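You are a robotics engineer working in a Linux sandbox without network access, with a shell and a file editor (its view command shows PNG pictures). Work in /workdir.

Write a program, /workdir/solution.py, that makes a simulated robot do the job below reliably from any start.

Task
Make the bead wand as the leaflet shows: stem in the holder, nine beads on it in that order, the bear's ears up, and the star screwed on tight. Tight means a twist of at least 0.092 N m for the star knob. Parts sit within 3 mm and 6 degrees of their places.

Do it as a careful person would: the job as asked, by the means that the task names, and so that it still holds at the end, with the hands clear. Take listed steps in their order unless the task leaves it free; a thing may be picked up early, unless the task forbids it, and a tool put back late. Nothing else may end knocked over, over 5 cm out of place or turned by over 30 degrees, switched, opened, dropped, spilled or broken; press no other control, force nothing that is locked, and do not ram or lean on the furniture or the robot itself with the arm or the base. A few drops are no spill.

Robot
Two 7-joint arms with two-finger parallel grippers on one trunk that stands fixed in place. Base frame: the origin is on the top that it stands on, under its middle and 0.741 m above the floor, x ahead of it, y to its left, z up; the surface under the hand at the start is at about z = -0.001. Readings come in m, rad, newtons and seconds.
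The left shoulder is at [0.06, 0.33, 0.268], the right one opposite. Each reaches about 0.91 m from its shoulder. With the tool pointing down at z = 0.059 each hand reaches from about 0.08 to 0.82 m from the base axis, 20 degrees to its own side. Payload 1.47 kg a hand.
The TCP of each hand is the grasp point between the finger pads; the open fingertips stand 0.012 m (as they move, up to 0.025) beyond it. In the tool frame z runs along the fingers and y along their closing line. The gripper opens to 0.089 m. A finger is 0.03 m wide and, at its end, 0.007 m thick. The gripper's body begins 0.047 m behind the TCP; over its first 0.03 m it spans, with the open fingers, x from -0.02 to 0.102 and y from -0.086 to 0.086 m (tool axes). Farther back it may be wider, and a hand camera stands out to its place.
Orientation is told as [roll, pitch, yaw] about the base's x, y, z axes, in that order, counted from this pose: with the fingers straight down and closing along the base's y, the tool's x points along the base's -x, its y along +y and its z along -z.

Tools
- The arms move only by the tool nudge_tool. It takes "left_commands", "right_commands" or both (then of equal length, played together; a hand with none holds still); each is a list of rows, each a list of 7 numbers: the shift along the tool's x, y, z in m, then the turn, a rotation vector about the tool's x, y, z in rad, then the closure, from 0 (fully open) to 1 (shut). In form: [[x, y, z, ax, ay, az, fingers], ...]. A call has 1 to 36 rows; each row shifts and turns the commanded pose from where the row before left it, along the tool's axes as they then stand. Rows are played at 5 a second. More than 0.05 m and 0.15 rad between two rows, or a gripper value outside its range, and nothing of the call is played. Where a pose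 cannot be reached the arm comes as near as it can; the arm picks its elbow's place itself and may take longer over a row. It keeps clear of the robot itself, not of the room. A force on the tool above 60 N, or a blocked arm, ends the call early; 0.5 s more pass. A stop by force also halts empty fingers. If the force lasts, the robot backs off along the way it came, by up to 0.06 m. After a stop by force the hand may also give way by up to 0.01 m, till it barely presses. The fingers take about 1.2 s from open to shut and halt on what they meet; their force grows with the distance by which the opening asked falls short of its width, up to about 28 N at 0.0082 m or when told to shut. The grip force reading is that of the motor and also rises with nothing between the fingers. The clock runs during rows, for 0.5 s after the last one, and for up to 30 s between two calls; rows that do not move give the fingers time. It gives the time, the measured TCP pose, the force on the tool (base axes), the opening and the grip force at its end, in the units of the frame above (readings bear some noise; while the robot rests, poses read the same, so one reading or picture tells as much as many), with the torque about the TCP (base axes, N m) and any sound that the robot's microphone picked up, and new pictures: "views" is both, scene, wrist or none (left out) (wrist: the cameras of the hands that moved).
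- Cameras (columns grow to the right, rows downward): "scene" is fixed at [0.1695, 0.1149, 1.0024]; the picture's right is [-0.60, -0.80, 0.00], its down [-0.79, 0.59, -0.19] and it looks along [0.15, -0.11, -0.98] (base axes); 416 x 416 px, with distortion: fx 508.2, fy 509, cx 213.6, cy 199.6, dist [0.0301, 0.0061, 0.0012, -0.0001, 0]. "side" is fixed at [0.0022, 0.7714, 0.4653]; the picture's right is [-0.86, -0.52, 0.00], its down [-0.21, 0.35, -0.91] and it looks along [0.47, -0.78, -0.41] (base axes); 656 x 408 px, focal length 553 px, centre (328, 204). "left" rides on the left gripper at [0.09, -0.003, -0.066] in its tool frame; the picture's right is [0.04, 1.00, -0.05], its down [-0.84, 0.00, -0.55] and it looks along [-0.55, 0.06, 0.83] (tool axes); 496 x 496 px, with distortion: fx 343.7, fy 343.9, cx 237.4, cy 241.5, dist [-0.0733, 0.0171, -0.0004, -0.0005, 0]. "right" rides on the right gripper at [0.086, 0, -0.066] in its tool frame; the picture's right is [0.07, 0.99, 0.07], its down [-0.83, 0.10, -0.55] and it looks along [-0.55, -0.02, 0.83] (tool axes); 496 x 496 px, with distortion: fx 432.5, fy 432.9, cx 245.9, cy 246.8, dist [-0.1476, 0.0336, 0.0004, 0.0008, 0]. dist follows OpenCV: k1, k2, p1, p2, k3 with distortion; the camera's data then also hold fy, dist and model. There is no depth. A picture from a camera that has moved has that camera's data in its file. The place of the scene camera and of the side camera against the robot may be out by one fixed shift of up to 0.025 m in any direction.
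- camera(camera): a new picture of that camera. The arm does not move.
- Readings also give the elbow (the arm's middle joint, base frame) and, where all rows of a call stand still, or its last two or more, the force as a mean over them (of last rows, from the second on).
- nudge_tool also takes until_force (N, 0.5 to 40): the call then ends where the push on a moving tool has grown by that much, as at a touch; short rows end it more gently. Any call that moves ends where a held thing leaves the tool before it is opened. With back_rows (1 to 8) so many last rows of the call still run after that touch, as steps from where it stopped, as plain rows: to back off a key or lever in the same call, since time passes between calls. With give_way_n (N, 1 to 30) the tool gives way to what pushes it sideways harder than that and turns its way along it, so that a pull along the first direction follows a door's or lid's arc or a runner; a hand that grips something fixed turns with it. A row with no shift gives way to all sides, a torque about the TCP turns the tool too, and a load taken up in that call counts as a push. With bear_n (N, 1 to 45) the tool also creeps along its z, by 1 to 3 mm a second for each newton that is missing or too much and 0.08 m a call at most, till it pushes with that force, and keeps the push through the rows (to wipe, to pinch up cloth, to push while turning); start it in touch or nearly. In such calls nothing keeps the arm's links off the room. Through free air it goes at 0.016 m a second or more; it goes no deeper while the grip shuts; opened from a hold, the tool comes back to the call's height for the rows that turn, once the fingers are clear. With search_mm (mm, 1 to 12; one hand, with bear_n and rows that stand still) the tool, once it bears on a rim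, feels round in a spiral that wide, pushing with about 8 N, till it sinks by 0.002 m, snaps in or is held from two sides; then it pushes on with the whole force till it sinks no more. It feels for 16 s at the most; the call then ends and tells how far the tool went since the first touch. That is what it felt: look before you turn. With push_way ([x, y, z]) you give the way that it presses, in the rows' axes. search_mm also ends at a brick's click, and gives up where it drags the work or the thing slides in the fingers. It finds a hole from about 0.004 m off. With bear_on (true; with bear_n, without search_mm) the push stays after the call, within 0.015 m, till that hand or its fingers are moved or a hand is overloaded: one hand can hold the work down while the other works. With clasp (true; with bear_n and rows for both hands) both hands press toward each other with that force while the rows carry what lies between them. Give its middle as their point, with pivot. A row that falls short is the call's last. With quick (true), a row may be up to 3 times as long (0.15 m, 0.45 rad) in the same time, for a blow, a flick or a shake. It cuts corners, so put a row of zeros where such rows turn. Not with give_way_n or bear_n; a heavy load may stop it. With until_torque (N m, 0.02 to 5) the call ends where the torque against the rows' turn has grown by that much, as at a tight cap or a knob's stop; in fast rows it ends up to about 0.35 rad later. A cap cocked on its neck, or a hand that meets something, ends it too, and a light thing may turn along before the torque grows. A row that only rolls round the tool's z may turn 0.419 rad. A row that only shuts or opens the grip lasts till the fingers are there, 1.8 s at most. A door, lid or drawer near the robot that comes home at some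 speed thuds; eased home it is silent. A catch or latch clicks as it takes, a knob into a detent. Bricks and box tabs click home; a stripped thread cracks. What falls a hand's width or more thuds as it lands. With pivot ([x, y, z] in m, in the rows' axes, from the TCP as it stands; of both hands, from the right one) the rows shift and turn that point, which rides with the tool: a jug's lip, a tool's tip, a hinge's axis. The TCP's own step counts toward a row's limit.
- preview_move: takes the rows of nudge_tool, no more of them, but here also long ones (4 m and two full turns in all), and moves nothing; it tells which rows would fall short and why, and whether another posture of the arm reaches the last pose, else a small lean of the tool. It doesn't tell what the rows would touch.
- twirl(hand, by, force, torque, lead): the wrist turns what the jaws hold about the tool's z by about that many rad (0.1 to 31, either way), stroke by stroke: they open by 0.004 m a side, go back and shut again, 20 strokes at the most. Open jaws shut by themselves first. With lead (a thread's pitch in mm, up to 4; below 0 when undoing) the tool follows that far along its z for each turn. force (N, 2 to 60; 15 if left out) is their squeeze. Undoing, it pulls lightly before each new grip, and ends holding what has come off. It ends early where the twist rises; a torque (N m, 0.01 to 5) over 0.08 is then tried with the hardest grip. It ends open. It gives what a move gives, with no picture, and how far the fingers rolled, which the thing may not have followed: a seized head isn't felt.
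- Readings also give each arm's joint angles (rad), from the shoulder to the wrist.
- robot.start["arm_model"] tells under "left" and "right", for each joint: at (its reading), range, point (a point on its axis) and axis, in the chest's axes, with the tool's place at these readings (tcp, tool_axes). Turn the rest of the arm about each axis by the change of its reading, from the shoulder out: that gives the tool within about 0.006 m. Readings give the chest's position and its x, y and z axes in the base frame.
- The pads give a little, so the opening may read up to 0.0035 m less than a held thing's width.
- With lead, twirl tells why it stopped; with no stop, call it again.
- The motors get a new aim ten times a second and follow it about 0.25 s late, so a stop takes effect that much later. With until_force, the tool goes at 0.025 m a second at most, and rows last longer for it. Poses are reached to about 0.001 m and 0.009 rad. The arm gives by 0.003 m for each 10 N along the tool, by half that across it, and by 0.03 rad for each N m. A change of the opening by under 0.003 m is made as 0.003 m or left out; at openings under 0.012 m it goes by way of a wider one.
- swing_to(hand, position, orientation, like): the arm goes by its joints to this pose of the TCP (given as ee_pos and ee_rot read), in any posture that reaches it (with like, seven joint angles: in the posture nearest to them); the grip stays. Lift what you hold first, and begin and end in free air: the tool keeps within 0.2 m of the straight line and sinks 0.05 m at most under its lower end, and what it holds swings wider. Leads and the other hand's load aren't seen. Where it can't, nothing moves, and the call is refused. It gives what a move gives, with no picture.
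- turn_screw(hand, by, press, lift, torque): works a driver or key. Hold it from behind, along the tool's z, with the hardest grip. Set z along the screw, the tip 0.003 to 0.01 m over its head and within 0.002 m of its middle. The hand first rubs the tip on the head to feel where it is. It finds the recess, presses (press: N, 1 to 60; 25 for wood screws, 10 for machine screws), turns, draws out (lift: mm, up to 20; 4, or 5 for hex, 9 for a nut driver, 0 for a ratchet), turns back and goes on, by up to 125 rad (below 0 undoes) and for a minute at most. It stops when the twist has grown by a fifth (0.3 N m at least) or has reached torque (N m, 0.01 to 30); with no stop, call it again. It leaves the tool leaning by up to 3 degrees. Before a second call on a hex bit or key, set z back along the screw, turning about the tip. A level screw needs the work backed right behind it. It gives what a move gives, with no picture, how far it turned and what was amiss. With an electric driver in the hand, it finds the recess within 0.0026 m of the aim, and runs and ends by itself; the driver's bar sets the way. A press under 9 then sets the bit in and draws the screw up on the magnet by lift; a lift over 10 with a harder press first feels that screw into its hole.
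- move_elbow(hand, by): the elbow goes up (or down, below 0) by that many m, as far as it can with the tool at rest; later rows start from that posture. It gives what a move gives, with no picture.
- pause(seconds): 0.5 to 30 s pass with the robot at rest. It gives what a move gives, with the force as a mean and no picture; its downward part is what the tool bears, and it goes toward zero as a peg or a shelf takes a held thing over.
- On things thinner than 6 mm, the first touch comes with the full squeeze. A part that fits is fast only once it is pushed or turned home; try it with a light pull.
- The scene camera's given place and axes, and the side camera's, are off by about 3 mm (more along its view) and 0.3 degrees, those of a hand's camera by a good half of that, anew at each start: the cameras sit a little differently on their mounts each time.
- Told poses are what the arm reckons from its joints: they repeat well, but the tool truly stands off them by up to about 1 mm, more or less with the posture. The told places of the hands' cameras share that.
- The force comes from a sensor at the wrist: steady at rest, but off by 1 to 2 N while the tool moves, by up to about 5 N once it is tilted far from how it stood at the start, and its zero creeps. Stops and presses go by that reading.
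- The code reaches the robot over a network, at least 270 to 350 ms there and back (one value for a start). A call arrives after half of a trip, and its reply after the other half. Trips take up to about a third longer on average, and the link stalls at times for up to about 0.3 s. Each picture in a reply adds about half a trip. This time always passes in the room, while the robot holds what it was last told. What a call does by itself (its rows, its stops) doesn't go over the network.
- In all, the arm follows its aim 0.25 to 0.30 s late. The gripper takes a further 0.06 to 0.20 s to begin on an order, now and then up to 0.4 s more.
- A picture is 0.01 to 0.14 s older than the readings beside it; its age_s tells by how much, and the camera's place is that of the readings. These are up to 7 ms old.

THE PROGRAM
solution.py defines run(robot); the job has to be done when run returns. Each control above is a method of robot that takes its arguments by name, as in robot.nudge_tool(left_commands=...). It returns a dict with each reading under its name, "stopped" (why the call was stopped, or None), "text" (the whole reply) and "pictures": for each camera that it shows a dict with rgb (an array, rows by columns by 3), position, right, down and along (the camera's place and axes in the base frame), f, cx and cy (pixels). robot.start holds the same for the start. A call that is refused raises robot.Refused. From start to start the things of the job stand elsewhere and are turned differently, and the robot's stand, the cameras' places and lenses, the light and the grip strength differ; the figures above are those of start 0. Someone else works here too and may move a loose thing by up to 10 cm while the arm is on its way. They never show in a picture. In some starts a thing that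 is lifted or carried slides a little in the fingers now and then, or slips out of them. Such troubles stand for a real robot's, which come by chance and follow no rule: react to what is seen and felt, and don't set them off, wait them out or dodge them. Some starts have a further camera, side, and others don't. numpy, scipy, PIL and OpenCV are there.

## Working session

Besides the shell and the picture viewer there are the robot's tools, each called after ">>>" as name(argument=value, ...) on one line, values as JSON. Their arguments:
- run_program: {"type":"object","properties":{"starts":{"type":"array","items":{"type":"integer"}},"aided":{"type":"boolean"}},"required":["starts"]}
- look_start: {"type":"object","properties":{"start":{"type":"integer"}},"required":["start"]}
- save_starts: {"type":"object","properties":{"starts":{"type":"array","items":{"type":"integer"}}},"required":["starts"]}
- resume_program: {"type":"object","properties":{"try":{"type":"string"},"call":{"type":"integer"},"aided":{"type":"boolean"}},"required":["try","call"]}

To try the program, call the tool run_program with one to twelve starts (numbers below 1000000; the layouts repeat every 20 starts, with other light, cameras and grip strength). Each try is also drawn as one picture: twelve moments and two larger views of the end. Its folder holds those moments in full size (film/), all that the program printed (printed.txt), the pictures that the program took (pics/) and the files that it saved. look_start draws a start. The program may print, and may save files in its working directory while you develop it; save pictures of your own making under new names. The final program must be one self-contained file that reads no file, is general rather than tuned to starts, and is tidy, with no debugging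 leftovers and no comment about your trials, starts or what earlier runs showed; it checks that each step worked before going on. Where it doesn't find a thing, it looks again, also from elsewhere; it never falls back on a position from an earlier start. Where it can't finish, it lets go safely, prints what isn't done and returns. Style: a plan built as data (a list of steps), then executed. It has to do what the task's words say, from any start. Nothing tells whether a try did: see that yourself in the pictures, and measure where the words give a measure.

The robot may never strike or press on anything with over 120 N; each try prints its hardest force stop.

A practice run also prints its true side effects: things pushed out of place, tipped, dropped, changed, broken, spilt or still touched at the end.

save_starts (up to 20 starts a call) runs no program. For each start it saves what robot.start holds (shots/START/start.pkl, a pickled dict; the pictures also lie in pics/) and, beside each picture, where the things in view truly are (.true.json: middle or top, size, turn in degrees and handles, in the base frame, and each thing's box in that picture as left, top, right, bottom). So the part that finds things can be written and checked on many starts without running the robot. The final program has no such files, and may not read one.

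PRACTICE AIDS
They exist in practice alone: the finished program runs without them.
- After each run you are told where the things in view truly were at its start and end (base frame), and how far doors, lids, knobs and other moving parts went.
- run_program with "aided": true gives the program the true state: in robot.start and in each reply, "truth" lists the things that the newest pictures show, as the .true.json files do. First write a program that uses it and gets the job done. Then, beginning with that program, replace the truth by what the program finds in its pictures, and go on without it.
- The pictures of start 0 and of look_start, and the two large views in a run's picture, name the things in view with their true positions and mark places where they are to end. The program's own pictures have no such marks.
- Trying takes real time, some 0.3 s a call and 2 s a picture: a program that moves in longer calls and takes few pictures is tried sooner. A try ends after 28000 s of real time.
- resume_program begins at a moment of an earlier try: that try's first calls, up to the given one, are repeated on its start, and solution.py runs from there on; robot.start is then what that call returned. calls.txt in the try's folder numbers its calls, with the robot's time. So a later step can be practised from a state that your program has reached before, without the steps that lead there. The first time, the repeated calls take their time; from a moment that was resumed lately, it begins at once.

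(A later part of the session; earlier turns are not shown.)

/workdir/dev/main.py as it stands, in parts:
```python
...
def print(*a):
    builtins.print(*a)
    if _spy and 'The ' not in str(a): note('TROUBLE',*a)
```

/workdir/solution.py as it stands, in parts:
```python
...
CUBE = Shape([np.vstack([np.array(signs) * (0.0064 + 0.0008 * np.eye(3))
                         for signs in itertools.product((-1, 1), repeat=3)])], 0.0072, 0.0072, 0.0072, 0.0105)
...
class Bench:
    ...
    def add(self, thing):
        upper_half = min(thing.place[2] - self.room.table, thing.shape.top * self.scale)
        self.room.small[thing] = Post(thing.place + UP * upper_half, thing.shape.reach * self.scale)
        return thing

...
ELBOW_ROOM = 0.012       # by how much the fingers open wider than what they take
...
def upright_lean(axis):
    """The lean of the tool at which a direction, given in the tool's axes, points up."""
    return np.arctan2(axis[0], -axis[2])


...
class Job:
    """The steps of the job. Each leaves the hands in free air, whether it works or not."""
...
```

View /workdir/out/s.png

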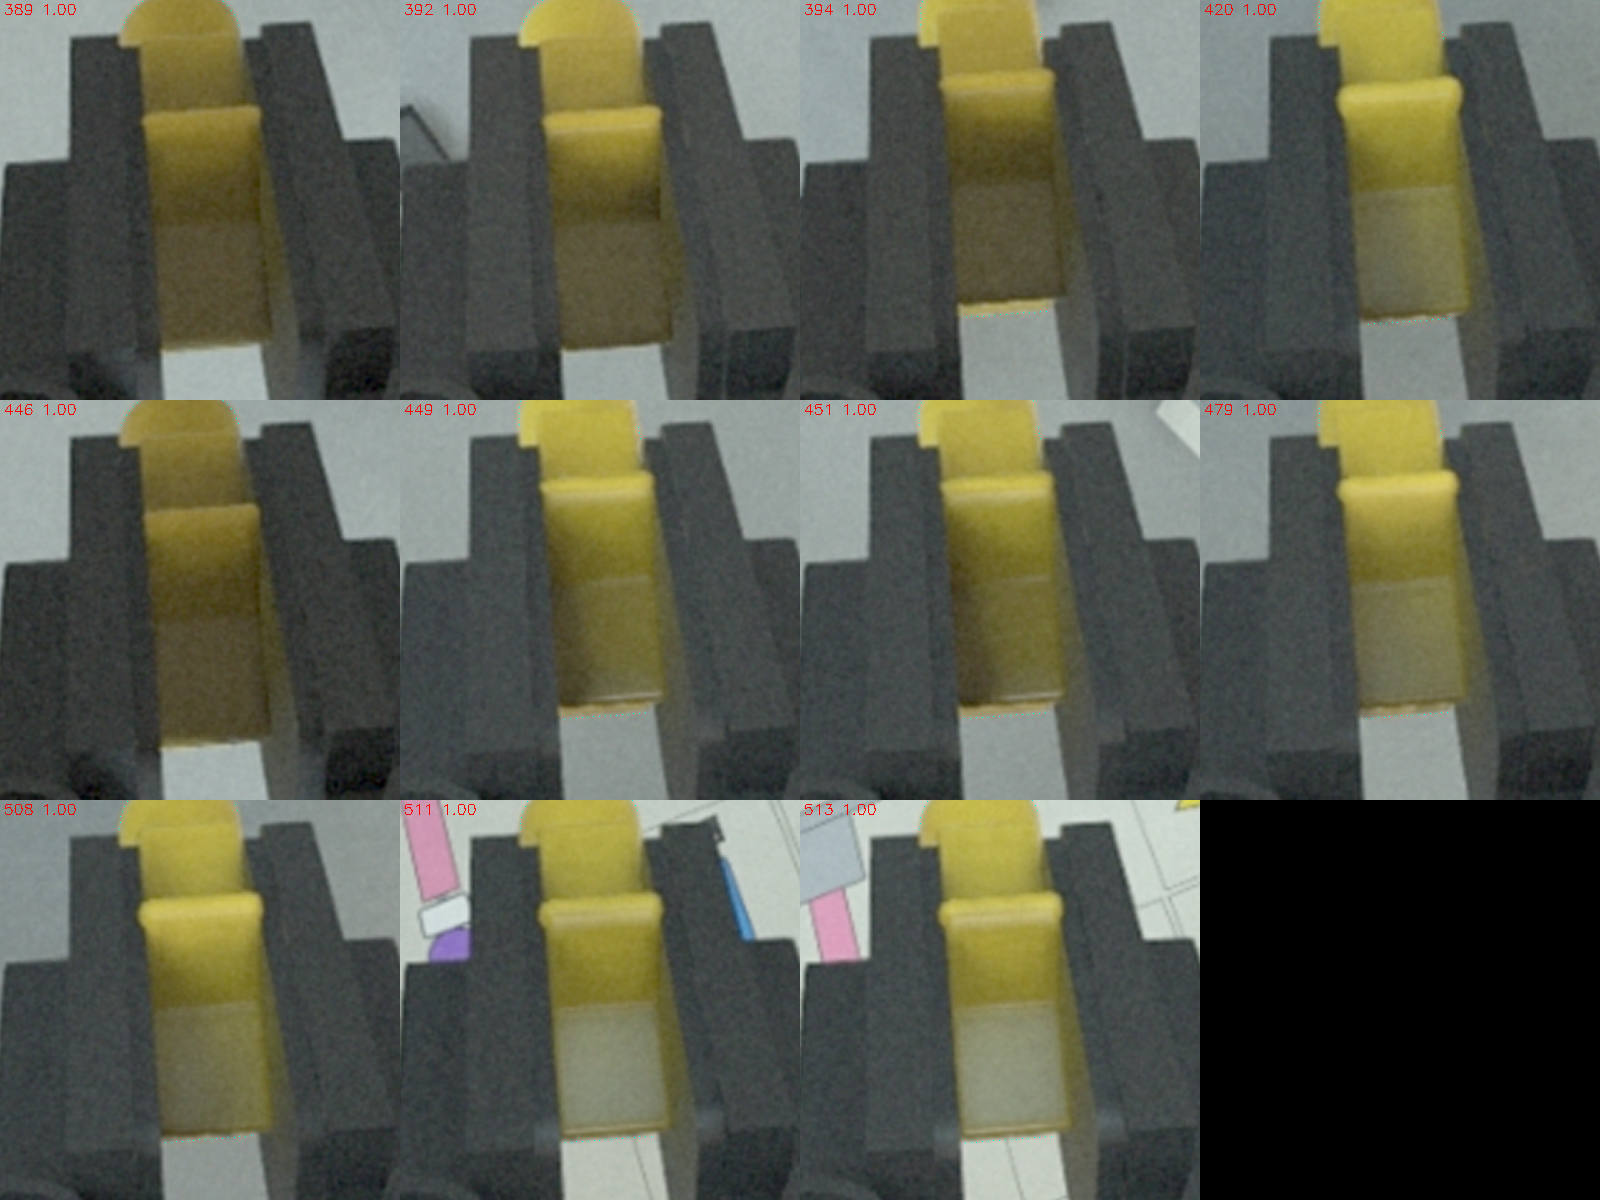

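```bash
cd /workdir && cat > dev/t_edge.py <<'E'

_pinches = Job.pinches
_turn_over = Job.turn_over
_turned = set()
def pinches(self, thing):
    for grasp, width in _pinches(self, thing):
        if thing.shape is CUBE and thing.kind not in _turned and np.abs(grasp.R[:, 1] @ thing.frame.R).max() >= 0.98:
            continue
        yield grasp, width
def turn_over(self, held):
    print("edge grip", held.thing.kind, "asked", round(held.way.opening - ELBOW_ROOM, 4), "got", held.width, "lean", round(upright_lean(held.way.poses[0].R[2]), 2))
    _turned.add(held.thing.kind)
    return _turn_over(self, held)
Job.pinches = pinches
Job.turn_over = turn_over
_make_plan = make_plan
def make_plan(job):
    return [s for s in _make_plan(job) if "star" not in s.name and ("bead" not in s.name or s.arguments[0] in (2, 6))]
E
cat src/*.py dev/t_edge.py > solution.py && python -c "import solution"
```

```text
(no output)
```

>>> run_program(starts=[217,218,219])

```text
start 217: the program ran to its end; ended at 300 s after 147 calls; force stops 0; side effects: none; picture: runs/061_start217/film.png
truly, at the start (base frame, m): wand stem middle [0.377, 0.053, 0.014], turned -10.0 degrees; white ring bead middle [0.343, 0.184, 0.0], turned -159.0 degrees; purple round bead middle [0.148, -0.132, 0.003], turned 9.0 degrees; yellow cube bead middle [0.241, 0.04, 0.003], turned 168.0 degrees; pink round bead middle [0.286, 0.225, 0.003], turned -174.0 degrees; bear head bead middle [0.254, -0.006, 0.006], turned 97.0 degrees; green round bead middle [0.268, -0.323, 0.003], turned -175.0 degrees; blue cube bead middle [0.307, 0.016, 0.003], turned -13.0 degrees; pink round bead middle [0.181, -0.079, 0.003], turned -160.0 degrees; white ring bead middle [0.322, -0.207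, 0.0], turned 121.0 degrees; star knob middle [0.209, -0.441, 0.001], turned 16.0 degrees; wand leaflet middle [0.525, -0.045, 0.124], turned -102.0 degrees; yellow lidded tub middle [0.451, -0.614, 0.024], turned -112.0 degrees; red cube bead middle [0.288, 0.099, 0.003], turned -117.0 degrees; orange round bead middle [0.135, -0.284, 0.003], turned -130.0 degrees
truly, at the end (base frame, m): wand stem middle [0.257, -0.093, 0.115], turned -103.0 degrees; white ring bead middle [0.343, 0.184, 0.0], turned -159.0 degrees; purple round bead middle [0.148, -0.132, 0.003], turned 9.0 degrees; yellow cube bead middle [0.256, -0.093, 0.085], turned 22.0 degrees; pink round bead middle [0.286, 0.225, 0.003], turned -174.0 degrees; bear head bead middle [0.254, -0.006, 0.006], turned 97.0 degrees; green round bead middle [0.268, -0.323, 0.003], turned -175.0 degrees; blue cube bead middle [0.257, -0.093, 0.101], turned -160.0 degrees; pink round bead middle [0.181, -0.079, 0.003], turned -160.0 degrees; white ring bead middle [0.322, -0.207, 0.0], turned 121.0 degrees; star knob middle [0.209, -0.441, 0.001], turned 16.0 degrees; orange round bead middle [0.135, -0.284, 0.003], turned -130.0 degrees
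edge grip yellow asked 0.0213 got 0.0223 lean 0.35
edge grip blue asked 0.0213 got 0.0223 lean 0.35
The bead wand is finished.

start 218: the program ran to its end; ended at 312 s after 148 calls; force stops 0; side effects: none; picture: runs/061_start218/film.png
truly, at the start (base frame, m): wand stem middle [0.371, 0.039, 0.01], turned -9.0 degrees; white ring bead middle [0.28, -0.229, -0.003], turned 161.0 degrees; purple round bead middle [0.146, -0.102, -0.001], turned 75.0 degrees; yellow cube bead middle [0.161, -0.388, -0.001], turned -34.0 degrees; pink round bead middle [0.171, -0.189, -0.001], turned -125.0 degrees; bear head bead middle [0.085, -0.159, 0.002], turned 7.0 degrees; green round bead middle [0.312, 0.03, -0.001], turned 24.0 degrees; blue cube bead middle [0.209, 0.237, -0.001], turned -51.0 degrees; pink round bead middle [0.374, 0.222, -0.001], turned 79.0 degrees; white ring bead middle [0.316, -0.147, -0.003], turned -167.0 degrees; star knob middle [0.315, -0.094, -0.002], turned -152.0 degrees; wand leaflet middle [0.512, -0.096, 0.13], turned -98.0 degrees; red cube bead middle [0.287, 0.077, -0.001], turned -75.0 degrees; white lidded tub middle [0.639, 0.233, 0.022], turned -100.0 degrees; pink lidded tub middle [0.659, 0.329, 0.022], turned -114.0 degrees; orange round bead middle [0.142, -0.307, -0.001], turned -149.0 degrees
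truly, at the end (base frame, m): wand stem middle [0.257, -0.111, 0.115], turned -100.0 degrees; white ring bead middle [0.28, -0.229, -0.003], turned 161.0 degrees; purple round bead middle [0.146, -0.102, -0.001], turned 75.0 degrees; yellow cube bead middle [0.257, -0.111, 0.083], turned 123.0 degrees; pink round bead middle [0.171, -0.189, -0.001], turned -125.0 degrees; bear head bead middle [0.085, -0.159, 0.002], turned 7.0 degrees; green round bead middle [0.312, 0.03, -0.001], turned 24.0 degrees; blue cube bead middle [0.257, -0.111, 0.1], turned -158.0 degrees; pink round bead middle [0.374, 0.222, -0.001], turned 79.0 degrees; white ring bead middle [0.316, -0.147, -0.003], turned -167.0 degrees; star knob middle [0.315, -0.094, -0.002], turned -152.0 degrees; orange round bead middle [0.142, -0.307, -0.001], turned -149.0 degrees
edge grip yellow asked 0.0198 got 0.0172 lean 0.7
edge grip blue asked 0.0217 got 0.0226 lean 0.2
The bead wand is finished.

start 219: the program ran to its end; ended at 316 s after 150 calls; force stops 0; side effects: none; picture: runs/061_start219/film.png
truly, at the start (base frame, m): wand stem middle [0.443, 0.199, 0.018], turned -1.0 degrees; white ring bead middle [0.219, -0.175, 0.005], turned -118.0 degrees; purple round bead middle [0.386, 0.0, 0.007], turned 169.0 degrees; yellow cube bead middle [0.346, -0.201, 0.007], turned 158.0 degrees; pink round bead middle [0.429, -0.129, 0.007], turned -39.0 degrees; bear head bead middle [0.228, 0.087, 0.01], turned 82.0 degrees; green round bead middle [0.302, 0.304, 0.007], turned -163.0 degrees; blue cube bead middle [0.363, 0.068, 0.007], turned 157.0 degrees; pink round bead middle [0.274, -0.084, 0.007], turned -172.0 degrees; white ring bead middle [0.307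, 0.028, 0.005], turned 111.0 degrees; star knob middle [0.363, -0.072, 0.006], turned 59.0 degrees; wand leaflet middle [0.619, 0.026, 0.123], turned -91.0 degrees; red cube bead middle [0.342, 0.23, 0.007], turned -52.0 degrees; orange round bead middle [0.283, -0.159, 0.007], turned -53.0 degrees
truly, at the end (base frame, m): wand stem middle [0.355, 0.031, 0.116], turned -91.0 degrees; white ring bead middle [0.219, -0.175, 0.005], turned -118.0 degrees; purple round bead middle [0.386, 0.0, 0.007], turned 169.0 degrees; yellow cube bead middle [0.355, 0.03, 0.086], turned 179.0 degrees; pink round bead middle [0.429, -0.129, 0.007], turned -39.0 degrees; bear head bead middle [0.228, 0.087, 0.01], turned 82.0 degrees; green round bead middle [0.302, 0.304, 0.007], turned -163.0 degrees; blue cube bead middle [0.355, 0.031, 0.102], turned 134.0 degrees; pink round bead middle [0.274, -0.084, 0.007], turned -172.0 degrees; white ring bead middle [0.307, 0.028, 0.005], turned 111.0 degrees; star knob middle [0.363, -0.072, 0.006], turned 59.0 degrees; red cube bead middle [0.342, 0.23, 0.007], turned -52.0 degrees; orange round bead middle [0.283, -0.159, 0.007], turned -53.0 degrees
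edge grip yellow asked 0.0204 got 0.0216 lean 0.35
edge grip blue asked 0.0186 got 0.0193 lean 0.9
The bead wand is finished.
```

```bash
cd /workdir && cat src/*.py > solution.py && cmp solution.py dev/final_v8.py && cat src/10_base.py src/20_arm.py
```

```text
"""Builds the bead wand: stem into the holder, beads in the leaflet's order, star screwed tight.

Lengths are in metres, angles in radians, and places in the robot's base frame unless said otherwise.
"""
import contextlib
import copy
import itertools
from dataclasses import dataclass

import cv2
import numpy as np
from scipy import ndimage, optimize
from scipy.spatial.transform import Rotation

# ------------------------------------------------------------------------------------------------
# Geometry
# ------------------------------------------------------------------------------------------------

EX, EY, UP = np.eye(3)
FINGERS_DOWN = np.diag([-1.0, 1.0, -1.0])
HANDS = ("left", "right")
OTHER = {"left": "right", "right": "left"}


class Trouble(Exception):
    """A step, or one attempt at it, did not work."""


def norm(v):
    return np.linalg.norm(v, axis=-1)


def unit(v):
    v = np.asarray(v, float)
    return v / np.maximum(norm(v), 1e-12)[..., None]


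def level(v):
    return np.asarray(v, float) * (1, 1, 0)


def heading(angle):
    return np.stack([np.cos(angle), np.sin(angle), np.zeros_like(angle, float)], -1)


def bearing(v):
    return float(np.arctan2(v[1], v[0]))


def wrap(angle, period=2 * np.pi):
    return (angle + period / 2) % period - period / 2


def turn(vector):
    return Rotation.from_rotvec(vector).as_matrix()


def turn_vector(matrix):
    return Rotation.from_matrix(matrix).as_rotvec()


def turn_onto(first, second):
    """The shortest turn that takes one direction into another."""
    across = np.cross(first, second)
    return turn(unit(across + 1e-10 * EX) * np.arctan2(norm(across), first @ second))


def slanted(angle, slant):
    """The direction that leans from the vertical by `slant`, toward a bearing."""
    return UP * np.cos(slant) + heading(angle) * np.sin(slant)


def bearings(count):
    return np.arange(count) * 2 * np.pi / count


def attitude(yaw, lean=0.0):
    """Tool axes with a level closing line; a lean above 0 brings the camera over the fingertips."""
    return turn(UP * yaw) @ turn(EY * lean) @ FINGERS_DOWN


def ring(centre, axis, radius, count=48):
    """Points on a circle about an axis."""
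    first = unit(np.cross(axis, EX if abs(axis[0]) < 0.8 else EY))
    angles = bearings(count)[:, None]
    return centre + radius * (np.cos(angles) * first + np.sin(angles) * np.cross(axis, first))


def meet(origins, directions):
    """The point nearest to several lines of sight, and its largest distance from any of them."""
    origins, directions = np.asarray(origins), np.asarray(directions)
    across = np.eye(3) - directions[:, :, None] * directions[:, None, :]
    point = np.linalg.lstsq(across.sum(0), np.einsum("nij,nj->i", across, origins), rcond=None)[0]
    return point, norm(np.einsum("nij,nj->ni", across, point - origins)).max()


@dataclass
class Pose:
    """A place p and axes R (as columns)."""
    p: np.ndarray
    R: np.ndarray

    def __matmul__(self, other):
        return Pose(self.out(other.p), self.R @ other.R)

    def inverse(self):
        return Pose(-self.R.T @ self.p, self.R.T)

    def out(self, points):
        return np.asarray(points) @ self.R.T + self.p

    def into(self, points):
        return (np.asarray(points) - self.p) @ self.R

    def shifted(self, by):
        return Pose(self.p + by, self.R)

    def turned(self, vector, about):
        spin = turn(vector)
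        return Pose(about + spin @ (self.p - about), spin @ self.R)


def pose_with(local, at, axes):
    """The pose with these axes whose own point `local` lies at `at`."""
    return Pose(np.asarray(at) - axes @ np.asarray(local), axes)


# ------------------------------------------------------------------------------------------------
# The robot's body
# ------------------------------------------------------------------------------------------------

FULL_OPENING = 0.089
FINGER_HALF_WIDTH = 0.016
FINGER_CORNER = 0.0035


def fingertip(opening):
    """How far the fingertips stand beyond the TCP; they swing on links as the jaws open."""
    return -0.0297 + np.sqrt(0.055 ** 2 - (opening / 2 - 0.009) ** 2)


def chain(start, end, radius, count):
    """Balls (x, y, z, radius) in a row."""
    return np.column_stack([np.linspace(start, end, count), np.broadcast_to(radius, count)])


def hand_balls(opening):
    """The gripper with its camera, without the fingers' blades, as balls in tool axes."""
    half, tip = opening / 2, fingertip(opening)
    balls = [chain((0.045, 0, -0.116), (0.078, 0, -0.092), 0.010, 3),
             chain((0.094, 0, -0.080), (0.094, 0, -0.080), 0.023, 1),
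             chain((-0.043, 0, -0.092), (-0.043, 0, -0.110), 0.024, 2),
             chain((0, 0, -0.165), (0, 0.045, -0.165), (0.042, 0.013), 2),
             chain((0, -0.016, -0.130), (0, 0.016, -0.130), 0.039, 2),
             chain((0, -0.022, -0.100), (0, 0.022, -0.100), 0.035, 3),
             chain((0, -0.028, -0.069), (0, 0.028, -0.069), 0.029, 3)]
    for side in (-1, 1):
        knuckle = (0, side * (0.046 + 0.7 * half), -0.046 - 0.5 * half)
        balls.append(chain(knuckle, (0, side * (half + 0.011), tip - 0.046), 0.015, 3))
    return np.vstack(balls)


def finger_balls(opening):
    """The fingers' blades as small balls in tool axes."""
    half, tip = opening / 2, fingertip(opening)
    edge = FINGER_HALF_WIDTH - FINGER_CORNER
    balls = []
    for side in (-1, 1):
        y = side * (half + FINGER_CORNER)
        balls.append(chain((-edge, y, tip - FINGER_CORNER), (edge, y, tip - FINGER_CORNER), FINGER_CORNER, 5))
        for back in (0.012, 0.022, 0.033):
            balls.append(chain((-edge, y, tip - back), (edge, y, tip - back), 0.004, 2))
            balls.append(chain((-0.003, side * (half + 0.006), tip - back),
                               (0.003, side * (half + 0.006), tip - back), 0.006, 2))
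    return np.vstack(balls)


class Arm:
    """Kinematics and rough shape of one arm; every method takes many postures at once."""

    def __init__(self, model, chest):
        self.home = np.array(model["at"])
        self.limits = np.array(model["range"])
        self.points = chest.out(model["point"])
        self.axes = unit(model["axis"]) @ chest.R.T
        self.tool = chest @ Pose(np.array(model["tcp"]), turn(turn_vector(np.array(model["tool_axes"]).T)))
        self.cross = np.array([np.cross(np.eye(3), axis) for axis in self.axes])
        self.shoulder = self.points[0]
        shoulder, _, top, elbow, wrist, _, flange = self.points
        side2, side4, side6 = self.axes[[1, 3, 5]] * np.sign(self.axes[0, 2])  # the arms mirror each other
        upper = unit(top - shoulder)
        fore = self.axes[4] * np.sign(self.axes[4] @ (wrist - elbow))
        back = -self.tool.R[:, 2]
        self.links = [
            chain(shoulder, shoulder + 0.06 * side2, 0.062, 2),
            np.vstack([chain(shoulder + 0.09 * side2, shoulder + 0.09 * side2 + 0.15 * upper, 0.052, 4),
                       chain(shoulder + 0.05 * side2 + 0.16 * upper, shoulder + 0.17 * upper, 0.054, 2)]),
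            np.vstack([chain(shoulder + 0.23 * upper, elbow, 0.056, 3),
                       chain(elbow + 0.015 * side4, elbow - 0.05 * side4, 0.052, 2)]),
            np.vstack([chain(elbow - 0.09 * side4, wrist - 0.21 * fore - 0.085 * side4, 0.048, 4),
                       chain(wrist - 0.205 * fore - 0.04 * side4, wrist - 0.20 * fore, 0.05, 2)]),
            np.vstack([chain(wrist - 0.15 * fore, wrist - 0.05 * fore - 0.035 * side6, 0.045, 3),
                       chain(wrist - 0.05 * side6, wrist, 0.044, 2)]),
            np.vstack([chain(wrist + 0.05 * side6, flange + 0.14 * back + 0.005 * side6, 0.045, 3),
                       chain(flange + 0.09 * back, flange + 0.045 * back, 0.043, 2)])]

    def frames(self, q):
        """Turn and shift of each link from where it is at home."""
        change = np.atleast_2d(q) - self.home
        spin, shift = np.broadcast_to(np.eye(3), (len(change), 3, 3)), np.zeros((len(change), 3))
        result = []
        for angle, cross, point in zip(change.T, self.cross, self.points):
            own = (np.eye(3) + np.sin(angle)[:, None, None] * cross
                   + (1 - np.cos(angle))[:, None, None] * (cross @ cross))
            anchor = spin @ point + shift
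            spin = spin @ own
            shift = anchor - spin @ point
            result.append((spin, shift))
        return result

    def tool_at(self, frames):
        spin, shift = frames[-1]
        return spin @ self.tool.p + shift, spin @ self.tool.R

    def pose(self, q):
        place, axes = self.tool_at(self.frames(q))
        return Pose(place[0], axes[0])

    def solve(self, places, axes, seeds, rounds=40):
        """Postures near the seeds that put the tool at these poses, and which of them do."""
        q = np.array(seeds, float)
        places, axes = np.broadcast_to(places, (len(q), 3)), np.broadcast_to(axes, (len(q), 3, 3))
        busy = np.arange(len(q))
        for _ in range(rounds):
            frames = self.frames(q[busy])
            place, has = self.tool_at(frames)
            miss = np.hstack([places[busy] - place, 0.3 * turn_vector(axes[busy] @ has.transpose(0, 2, 1))])
            columns = []
            for (spin, shift), axis, point in zip(frames, self.axes, self.points):
                columns.append(np.hstack([np.cross(spin @ axis, place - spin @ point - shift), 0.3 * spin @ axis]))
            off = norm(miss) > 1e-4
            busy, miss, jacobian = busy[off], miss[off], np.stack(columns, 1)[off]
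            if not len(busy):
                break
            normal = jacobian.transpose(0, 2, 1) @ jacobian + 2e-4 * np.eye(6)
            step = (jacobian @ np.linalg.solve(normal, miss[..., None]))[..., 0]
            step *= np.minimum(1, 0.5 / np.abs(step).max(1, keepdims=True))
            q[busy] = np.clip(q[busy] + step, self.limits[:, 0] + 0.08, self.limits[:, 1] - 0.08)
        return q, ~np.isin(np.arange(len(q)), busy)

    def shape(self, q, *in_tool):
        """Balls of the six links, then those given in tool axes: one array (posture, ball, 4) for each."""
        frames = self.frames(q)
        place, axes = self.tool_at(frames)
        placed = []
        for balls, (spin, shift) in zip([*self.links, *in_tool], frames[:6] + [(axes, place)] * len(in_tool)):
            centres = balls[:, :3] @ spin.transpose(0, 2, 1) + shift[:, None]
            placed.append(np.dstack([centres, np.broadcast_to(balls[:, 3], centres.shape[:2])]))
        return placed
```

```bash
cd /workdir && cat src/30_motion.py; python -m pyflakes solution.py 2>&1 | head; grep -n "open(\|pickle\|truth\|imwrite\|sleep" solution.py
```

```text
# ------------------------------------------------------------------------------------------------
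# Obstacles and motion
# ------------------------------------------------------------------------------------------------

JOINT_WEIGHTS = np.array([1.0, 1.2, 0.9, 1.0, 0.5, 0.6, 0.3])
TIGHTEST = 0.007         # how much of its room to spare a hand gives up where there is no other way


@dataclass
class Solid:
    """A convex body bounded by planes."""
    normals: np.ndarray
    points: np.ndarray

    def distance(self, points):
        normals = unit(self.normals)
        return (points @ normals.T - (normals * self.points).sum(1)).max(-1)


@dataclass
class Capsule:
    start: np.ndarray
    end: np.ndarray
    radius: float

    def distance(self, points):
        along, offset = np.subtract(self.end, self.start), points - np.asarray(self.start)
        share = np.clip(offset @ along / max(along @ along, 1e-12), 0, 1)
        return norm(offset - share[..., None] * along) - self.radius


@dataclass
class Post:
    """An upright cylinder, given by the middle of its top."""
    top: np.ndarray
    radius: float

    def distance(self, points):
        out, above = norm(level(points - self.top)) - self.radius, points[..., 2] - self.top[2]
        return np.hypot(np.maximum(out, 0), np.maximum(above, 0)) + np.minimum(np.maximum(out, above), 0)


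def box(frame, low, high):
    return Solid(np.vstack([-frame.R.T, frame.R.T]), frame.out([low] * 3 + [high] * 3))


def gaps(first, second):
    """The least distance between two sets of balls, for each posture."""
    a, b = first[..., :3], second[..., :3]
    square = (a * a).sum(-1)[..., None] + (b * b).sum(-1)[:, None] - 2 * a @ b.transpose(0, 2, 1)
    return (np.sqrt(np.maximum(square, 0)) - first[:, :, None, 3] - second[:, None, :, 3]).min((1, 2))


class Room:
    """What the arms have to keep clear of: the table, large things, and small things by name."""

    def __init__(self, shoulders):
        self.table = 0.0
        self.large = {}
        self.small = {}
        self.trunk = [Capsule((0, 0, 0.12), (-0.16, 0, 0.74), 0.025), Post(UP * 0.06, 0.056), Post(UP * 0.1, 0.04),
                      box(Pose(np.zeros(3), np.eye(3)), (-0.13, -0.028, 0.087), (0.075, 0.028, 0.11)),
                      Capsule((-0.16, 0, 0.78), (-0.08, 0, 0.92), 0.09)]
        self.columns = [Capsule(level(at), at, 0.05) for at in shoulders]
        self.columns += [Post(level(at) + UP * 0.025, 0.066) for at in shoulders]
        # The robot itself keeps its hands out of a ball round the foot of each arm.
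        self.guards = [Capsule(middle, middle, 0.083) for middle in level(shoulders) + (0.005, 0, 0.071)]

    @staticmethod
    def gap(balls, things):
        result = np.full(len(balls), 1.0)
        for thing in things:
            result = np.minimum(result, (thing.distance(balls[..., :3]) - balls[..., 3]).min(1))
        return result

    def height(self, balls):
        return (balls[..., 2] - balls[..., 3]).min(1) - self.table

    def things(self, but=()):
        return [*self.large.values(), *self.trunk, *self.columns,
                *(thing for name, thing in self.small.items() if name not in but)]

    def hand_slack(self, hand, fingers):
        """Room to spare round a hand in free air."""
        balls = np.hstack([hand, fingers])
        return np.minimum(self.gap(balls, self.things()), self.height(balls)) - 0.015

    def work_slack(self, hand, fingers, working_on):
        """Room to spare round a hand at work on some things; its fingers may come close to all others."""
        others = self.things(working_on)
        return np.min([2 * (self.gap(hand, others) - 0.006), 2 * (self.height(hand) - 0.006),
                       15 * self.gap(hand, self.things()), 3 * (self.gap(fingers, others) - 0.001),
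                       self.gap(np.hstack([hand, fingers]), self.guards)], 0)


@dataclass
class Way:
    """One way for a hand to do something: its poses in turn, of which the first lies in free air."""
    hand: str
    poses: list
    opening: float
    cost: float = 0.0
    note: object = None
    posture: np.ndarray = None

    def resembles(self, other):
        apart = self.poses[-1].inverse() @ other.poses[-1]
        return self.hand == other.hand and norm(apart.p) < 0.02 and norm(turn_vector(apart.R)) < 0.45


class Body:
    """The robot: its readings, and moves that keep clear of the room. One arm rests while the other works."""

    def __init__(self, robot):
        self.robot = robot
        self.reading = dict(robot.start)
        chest = Pose(np.array(self.reading["chest position"]), np.array(self.reading["chest axes"]).T)
        self.arms = {hand: Arm(self.reading["arm_model"][hand], chest) for hand in HANDS}
        self.room = Room([arm.shoulder for arm in self.arms.values()])
        self.aim = {hand: self.pose(hand) for hand in HANDS}
        self.closure = {hand: 0.0 for hand in HANDS}
        self.load = {hand: np.zeros((0, 4)) for hand in HANDS}
        self.rest = {hand: self.posture(hand) for hand in HANDS}
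        self.way, self.failed = None, []
        self.chance = np.random.default_rng(0)

    def pose(self, hand):
        axes = Rotation.from_euler("xyz", self.reading[hand + "_ee_rot"]).as_matrix() @ FINGERS_DOWN
        return Pose(np.array(self.reading[hand + "_ee_pos"]), axes)

    def posture(self, hand):
        return np.array(self.reading[hand + "_joint angles"])

    def opening(self, hand):
        return float(np.clip(self.reading[hand + "_opening"], 0, FULL_OPENING))

    def shape(self, hand, postures, opening):
        return self.arms[hand].shape(postures, hand_balls(opening), self.tips(hand, opening))

    def arm_slack(self, hand, postures, opening, other_posture):
        """Room to spare round the arm's links, and between the hand and the robot's own parts."""
        *links, palm, fingers = self.shape(hand, postures, opening)
        idle = np.hstack(self.shape(OTHER[hand], other_posture, self.opening(OTHER[hand])))
        moving, outer, gripper = np.hstack(links[1:]), np.hstack(links[3:]), np.hstack([palm, fingers[:, ::3]])
        room = self.room
        return np.min([room.gap(moving, room.large.values()) - 0.025,
                       room.gap(moving, room.trunk) - 0.02,
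                       room.gap(outer, [*room.small.values(), *room.columns]) - 0.012,
                       room.height(moving) - 0.02,
                       gaps(np.hstack([moving, gripper]), idle) - 0.03,
                       gaps(np.hstack([*links[4:], gripper]), np.hstack(links[:2])) - 0.012,
                       gaps(gripper, np.hstack(links[2:5])) - 0.012], 0)

    def tips(self, hand, opening):
        return np.vstack([self.load[hand], finger_balls(opening)])

    def slack(self, hand, postures):
        """Room to spare on the way through free air: for the arm, and for the hand."""
        opening = self.opening(hand)
        *_, palm, fingers = self.shape(hand, postures, opening)
        return np.column_stack([self.arm_slack(hand, postures, opening, self.posture(OTHER[hand])),
                                self.room.hand_slack(palm, fingers)])

    def seeds(self, hand, places, axes):
        """A likely posture for each pose, from which to look for the true one."""
        arm, count = self.arms[hand], len(places)
        wrist = places - 0.25 * axes[:, :, 2] - arm.shoulder
        toward = np.arctan2(wrist[:, 1], wrist[:, 0]) * arm.axes[0, 2]
        swivel = self.chance.normal(0, 0.6, count)
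        q = np.column_stack([toward - swivel, np.zeros(count), swivel, np.full(count, 2.1),
                             self.chance.normal(0, 0.9, count), np.full(count, 1.0), np.zeros(count)])
        has = arm.tool_at(arm.frames(q))[1]
        roll = turn_vector(has.transpose(0, 2, 1) @ axes)[:, 2] * np.sign(arm.axes[6] @ arm.tool.R[:, 2])
        q[:, 6] = wrap(roll + self.chance.normal(0, 0.5, count))
        return q

    def weigh(self, ways, working_on=None):
        """Those ways that an arm can go, each with its best posture, the best first."""
        ways, good = sorted(ways, key=lambda way: way.cost), []
        for first in range(0, len(ways), 64):
            if len(good) >= 4 and ways[first].cost > good[0].cost:
                break
            for way in ways[first:first + 64]:
                way.cost += self.hand_cost(way, working_on) + 4 * sum(map(way.resembles, self.failed))
            for hand in HANDS:
                own = [way for way in ways[first:first + 64] if way.hand == hand and np.isfinite(way.cost)]
                good += self.with_postures(hand, own) if own else []
            good.sort(key=lambda way: way.cost)
        return good

    def hand_cost(self, way, working_on):
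        def placed(balls, poses):
            return np.array([np.column_stack([pose.out(balls[:, :3]), balls[:, 3]]) for pose in poses])

        palm = placed(hand_balls(way.opening), way.poses)
        free = self.room.hand_slack(palm[:1], placed(self.tips(way.hand, way.opening), way.poses[:1]))[0]
        spare = free
        if working_on is not None and free > -TIGHTEST:
            spare = self.room.work_slack(palm, placed(finger_balls(way.opening), way.poses), working_on).min()
        lack = max(0.0, -free, -spare) / TIGHTEST
        return np.inf if lack >= 1 else 3 * max(0.0, 1 - spare / 0.02) + 25 * np.sqrt(lack)

    def with_postures(self, hand, ways):
        arm, now, tries = self.arms[hand], self.posture(hand), max(12, 240 // len(ways))
        owner = np.repeat(np.arange(len(ways)), tries)
        places = np.array([[pose.p for pose in way.poses] for way in ways])
        axes = np.array([[pose.R for pose in way.poses] for way in ways])
        q = self.seeds(hand, places[owner, 0], axes[owner, 0])
        q[::tries] = now
        first, strain = None, np.zeros(len(q))
        for step in range(places.shape[1]):
            before = q
            q, kept = arm.solve(places[owner, step], axes[owner, step], q)
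            first = q if step == 0 else first
            if step:
                kept &= np.abs(q - before)[:, :6].max(1) < 1.0
            if not kept.any():
                return []
            spare = np.full(len(q), -1.0)
            spare[kept] = self.arm_slack(hand, q[kept], ways[0].opening, self.rest[OTHER[hand]])
            to_limit = np.minimum(q - arm.limits[:, 0], arm.limits[:, 1] - q).min(1)
            strain = np.maximum(strain, 2 * np.maximum(0, 1 - spare / 0.025) + 2 * np.maximum(0, 1 - to_limit / 0.35)
                                + np.maximum(0, 1 - np.abs(q[:, 5]) / 0.3) + 3 * np.maximum(0, 0.9 - q[:, 3])
                                + np.maximum(0, np.abs(q[:, 2]) - 1.0) + np.maximum(0, -0.9 - q[:, 1]))
            q, first, strain, owner = (values[spare >= 0] for values in (q, first, strain, owner))
            if not len(q):
                return []
        cost = strain + 0.25 * norm((first - now) * JOINT_WEIGHTS)
        result = []
        for index in np.unique(owner):
            best = np.argmin(np.where(owner == index, cost, np.inf))
            ways[index].cost += cost[best]
            ways[index].posture = first[best]
            result.append(ways[index])
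        return result

    def route(self, hand, goal):
        """Postures that lead to the goal with nothing in the way, or None."""
        arm, start = self.arms[hand], self.posture(hand)
        lack = np.minimum(self.slack(hand, [start, goal]), 0)

        def free(a, b):
            """Where the start or the goal lacks room, the way may lack some too, but only near there."""
            postures = np.linspace(a, b, int(norm((b - a) * JOINT_WEIGHTS) / 0.02) + 2)
            near = np.clip(1.2 - norm((postures[:, None] - [start, goal]) * JOINT_WEIGHTS) / 0.6, 0, 1)
            return np.all(self.slack(hand, postures) >= (near[..., None] * lack).min(1) - 0.002)

        if free(start, goal):
            return [goal]
        for spread in (0.25, 0.5, 0.9):
            nodes = start + (goal - start) * np.clip(self.chance.uniform(-0.3, 1.3, (300, 1)), 0, 1)
            nodes = np.clip(nodes + self.chance.normal(0, spread, nodes.shape) * self.chance.uniform(0.3, 1, (300, 1)),
                            arm.limits[:, 0] + 0.15, arm.limits[:, 1] - 0.15)
            nodes = np.vstack([start, nodes[self.slack(hand, nodes).min(1) > 0.01][:90], goal])
            length = norm((nodes[:, None] - nodes) * JOINT_WEIGHTS) + 0.3
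            came, gone = {0: None}, {0: 0.0}
            for _ in range(250):
                reached = list(gone)
                score = np.array([gone[i] for i in reached])[:, None] + length[reached] + 1.3 * length[:, -1]
                score[:, reached] = np.inf
                row, to = np.unravel_index(np.argmin(score), score.shape)
                at = reached[row]
                if not free(nodes[at], nodes[to]):
                    length[at, to] += 3.0
                    continue
                came[to], gone[to] = at, gone[at] + length[at, to]
                if to == len(nodes) - 1:
                    path = []
                    while to:
                        path, to = [nodes[to], *path], came[to]
                    return path
        return None

    def swing(self, hand, goal, splits=3):
        """Goes straight to a posture, in shorter legs where the tool would stray too far for one."""
        arm, start = self.arms[hand], self.posture(hand)
        track = arm.tool_at(arm.frames(np.linspace(start, goal, 15)))[0]
        strays = (norm(track - np.linspace(track[0], track[-1], 15)).max() > 0.15
                  or track[:, 2].min() < min(track[0, 2], track[-1, 2]) - 0.035)
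        if not (strays and splits):
            pose = arm.pose(goal)
            angles = Rotation.from_matrix(pose.R @ FINGERS_DOWN).as_euler("xyz")
            try:
                self.reading.update(self.robot.swing_to(hand=hand, position=pose.p.tolist(),
                                                        orientation=angles.tolist(), like=goal.tolist()))
                self.aim[hand] = self.pose(hand) if self.reading["stopped"] else pose
                return self.went_through()
            except self.robot.Refused:
                if not splits:
                    return False
        return self.swing(hand, (start + goal) / 2, splits - 1) and self.swing(hand, goal, splits - 1)

    def went_through(self):
        if self.reading["stopped"]:
            raise Trouble(self.reading["stopped"])
        return True

    def travel(self, hand, goal):
        path = self.route(hand, goal)
        return bool(path) and all(self.swing(hand, posture) for posture in path)

    def choose_rests(self):
        for hand, arm in self.arms.items():
            places = [arm.shoulder + (ahead, 0, up) for ahead in (0.2, 0.26) for up in (0.08, 0.14)]
            ways = [Way(hand, [Pose(place, attitude(0))], FULL_OPENING, 10 * place[0]) for place in places]
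            self.rest[hand] = next((way.posture for way in self.weigh(ways)), self.rest[hand])

    def park(self, hand):
        if np.abs(self.posture(hand) - self.rest[hand]).max() > 0.1 and not self.travel(hand, self.rest[hand]):
            raise Trouble(f"no free way for the {hand} arm to its resting place")

    def begin(self, ways, what, working_on=None, suits=None):
        """Picks the best of the ways that suit, and brings its hand to that way's first pose."""
        for way in itertools.islice(filter(suits, self.weigh(ways, working_on)), 6):
            self.park(OTHER[way.hand])
            if not len(self.load[way.hand]) and abs(way.opening - self.opening(way.hand)) > 0.002:
                self.grip(way.hand, way.opening)
            self.way = way
            if self.travel(way.hand, way.posture):
                return way
        raise Trouble(f"no free way to {what}")

    def shun_way(self):
        """Makes ways like the one last begun a later choice."""
        self.failed += filter(None, [self.way])
        self.way = None

    def play(self, hand, rows, **options):
        rows = [[*map(float, row), self.closure[hand]] for row in rows]
        self.reading.update(self.robot.nudge_tool(**{hand + "_commands": rows}, **options))
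        for row in rows:
            self.aim[hand] = self.aim[hand] @ Pose(np.array(row[:3]), turn(row[3:6]))
        if self.reading["stopped"] or "bear_n" in options:
            self.aim[hand] = self.pose(hand)
        return self.reading["stopped"]

    def glide(self, hand, goal, step=0.02, spin=0.1, **options):
        """Moves the tool along a straight line; tells why it stopped early, if it did."""
        start = self.aim[hand]
        change = start.inverse() @ goal
        angle = turn_vector(change.R)
        count = int(max(norm(change.p) / step, norm(angle) / spin)) + 1
        rows = [[*(turn(-angle * i / count) @ change.p / count), *(angle / count)] for i in range(count)]
        for first in range(0, count, 36):
            if self.play(hand, rows[first:first + 36], **options):
                break
        return self.reading["stopped"]

    def move(self, hand, goal, step=0.02):
        for bound in (0.003, 0.005):
            self.glide(hand, goal, step)
            self.went_through()
            if norm(self.pose(hand).p - goal.p) < bound:
                return
            self.aim[hand] = self.pose(hand)
        raise Trouble("the arm fell short of its aim")

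    def grip(self, hand, opening):
        self.closure[hand] = float(np.clip(1 - opening / FULL_OPENING, 0, 1))
        self.play(hand, [np.zeros(6)])
python3.13: No module named pyflakes
```

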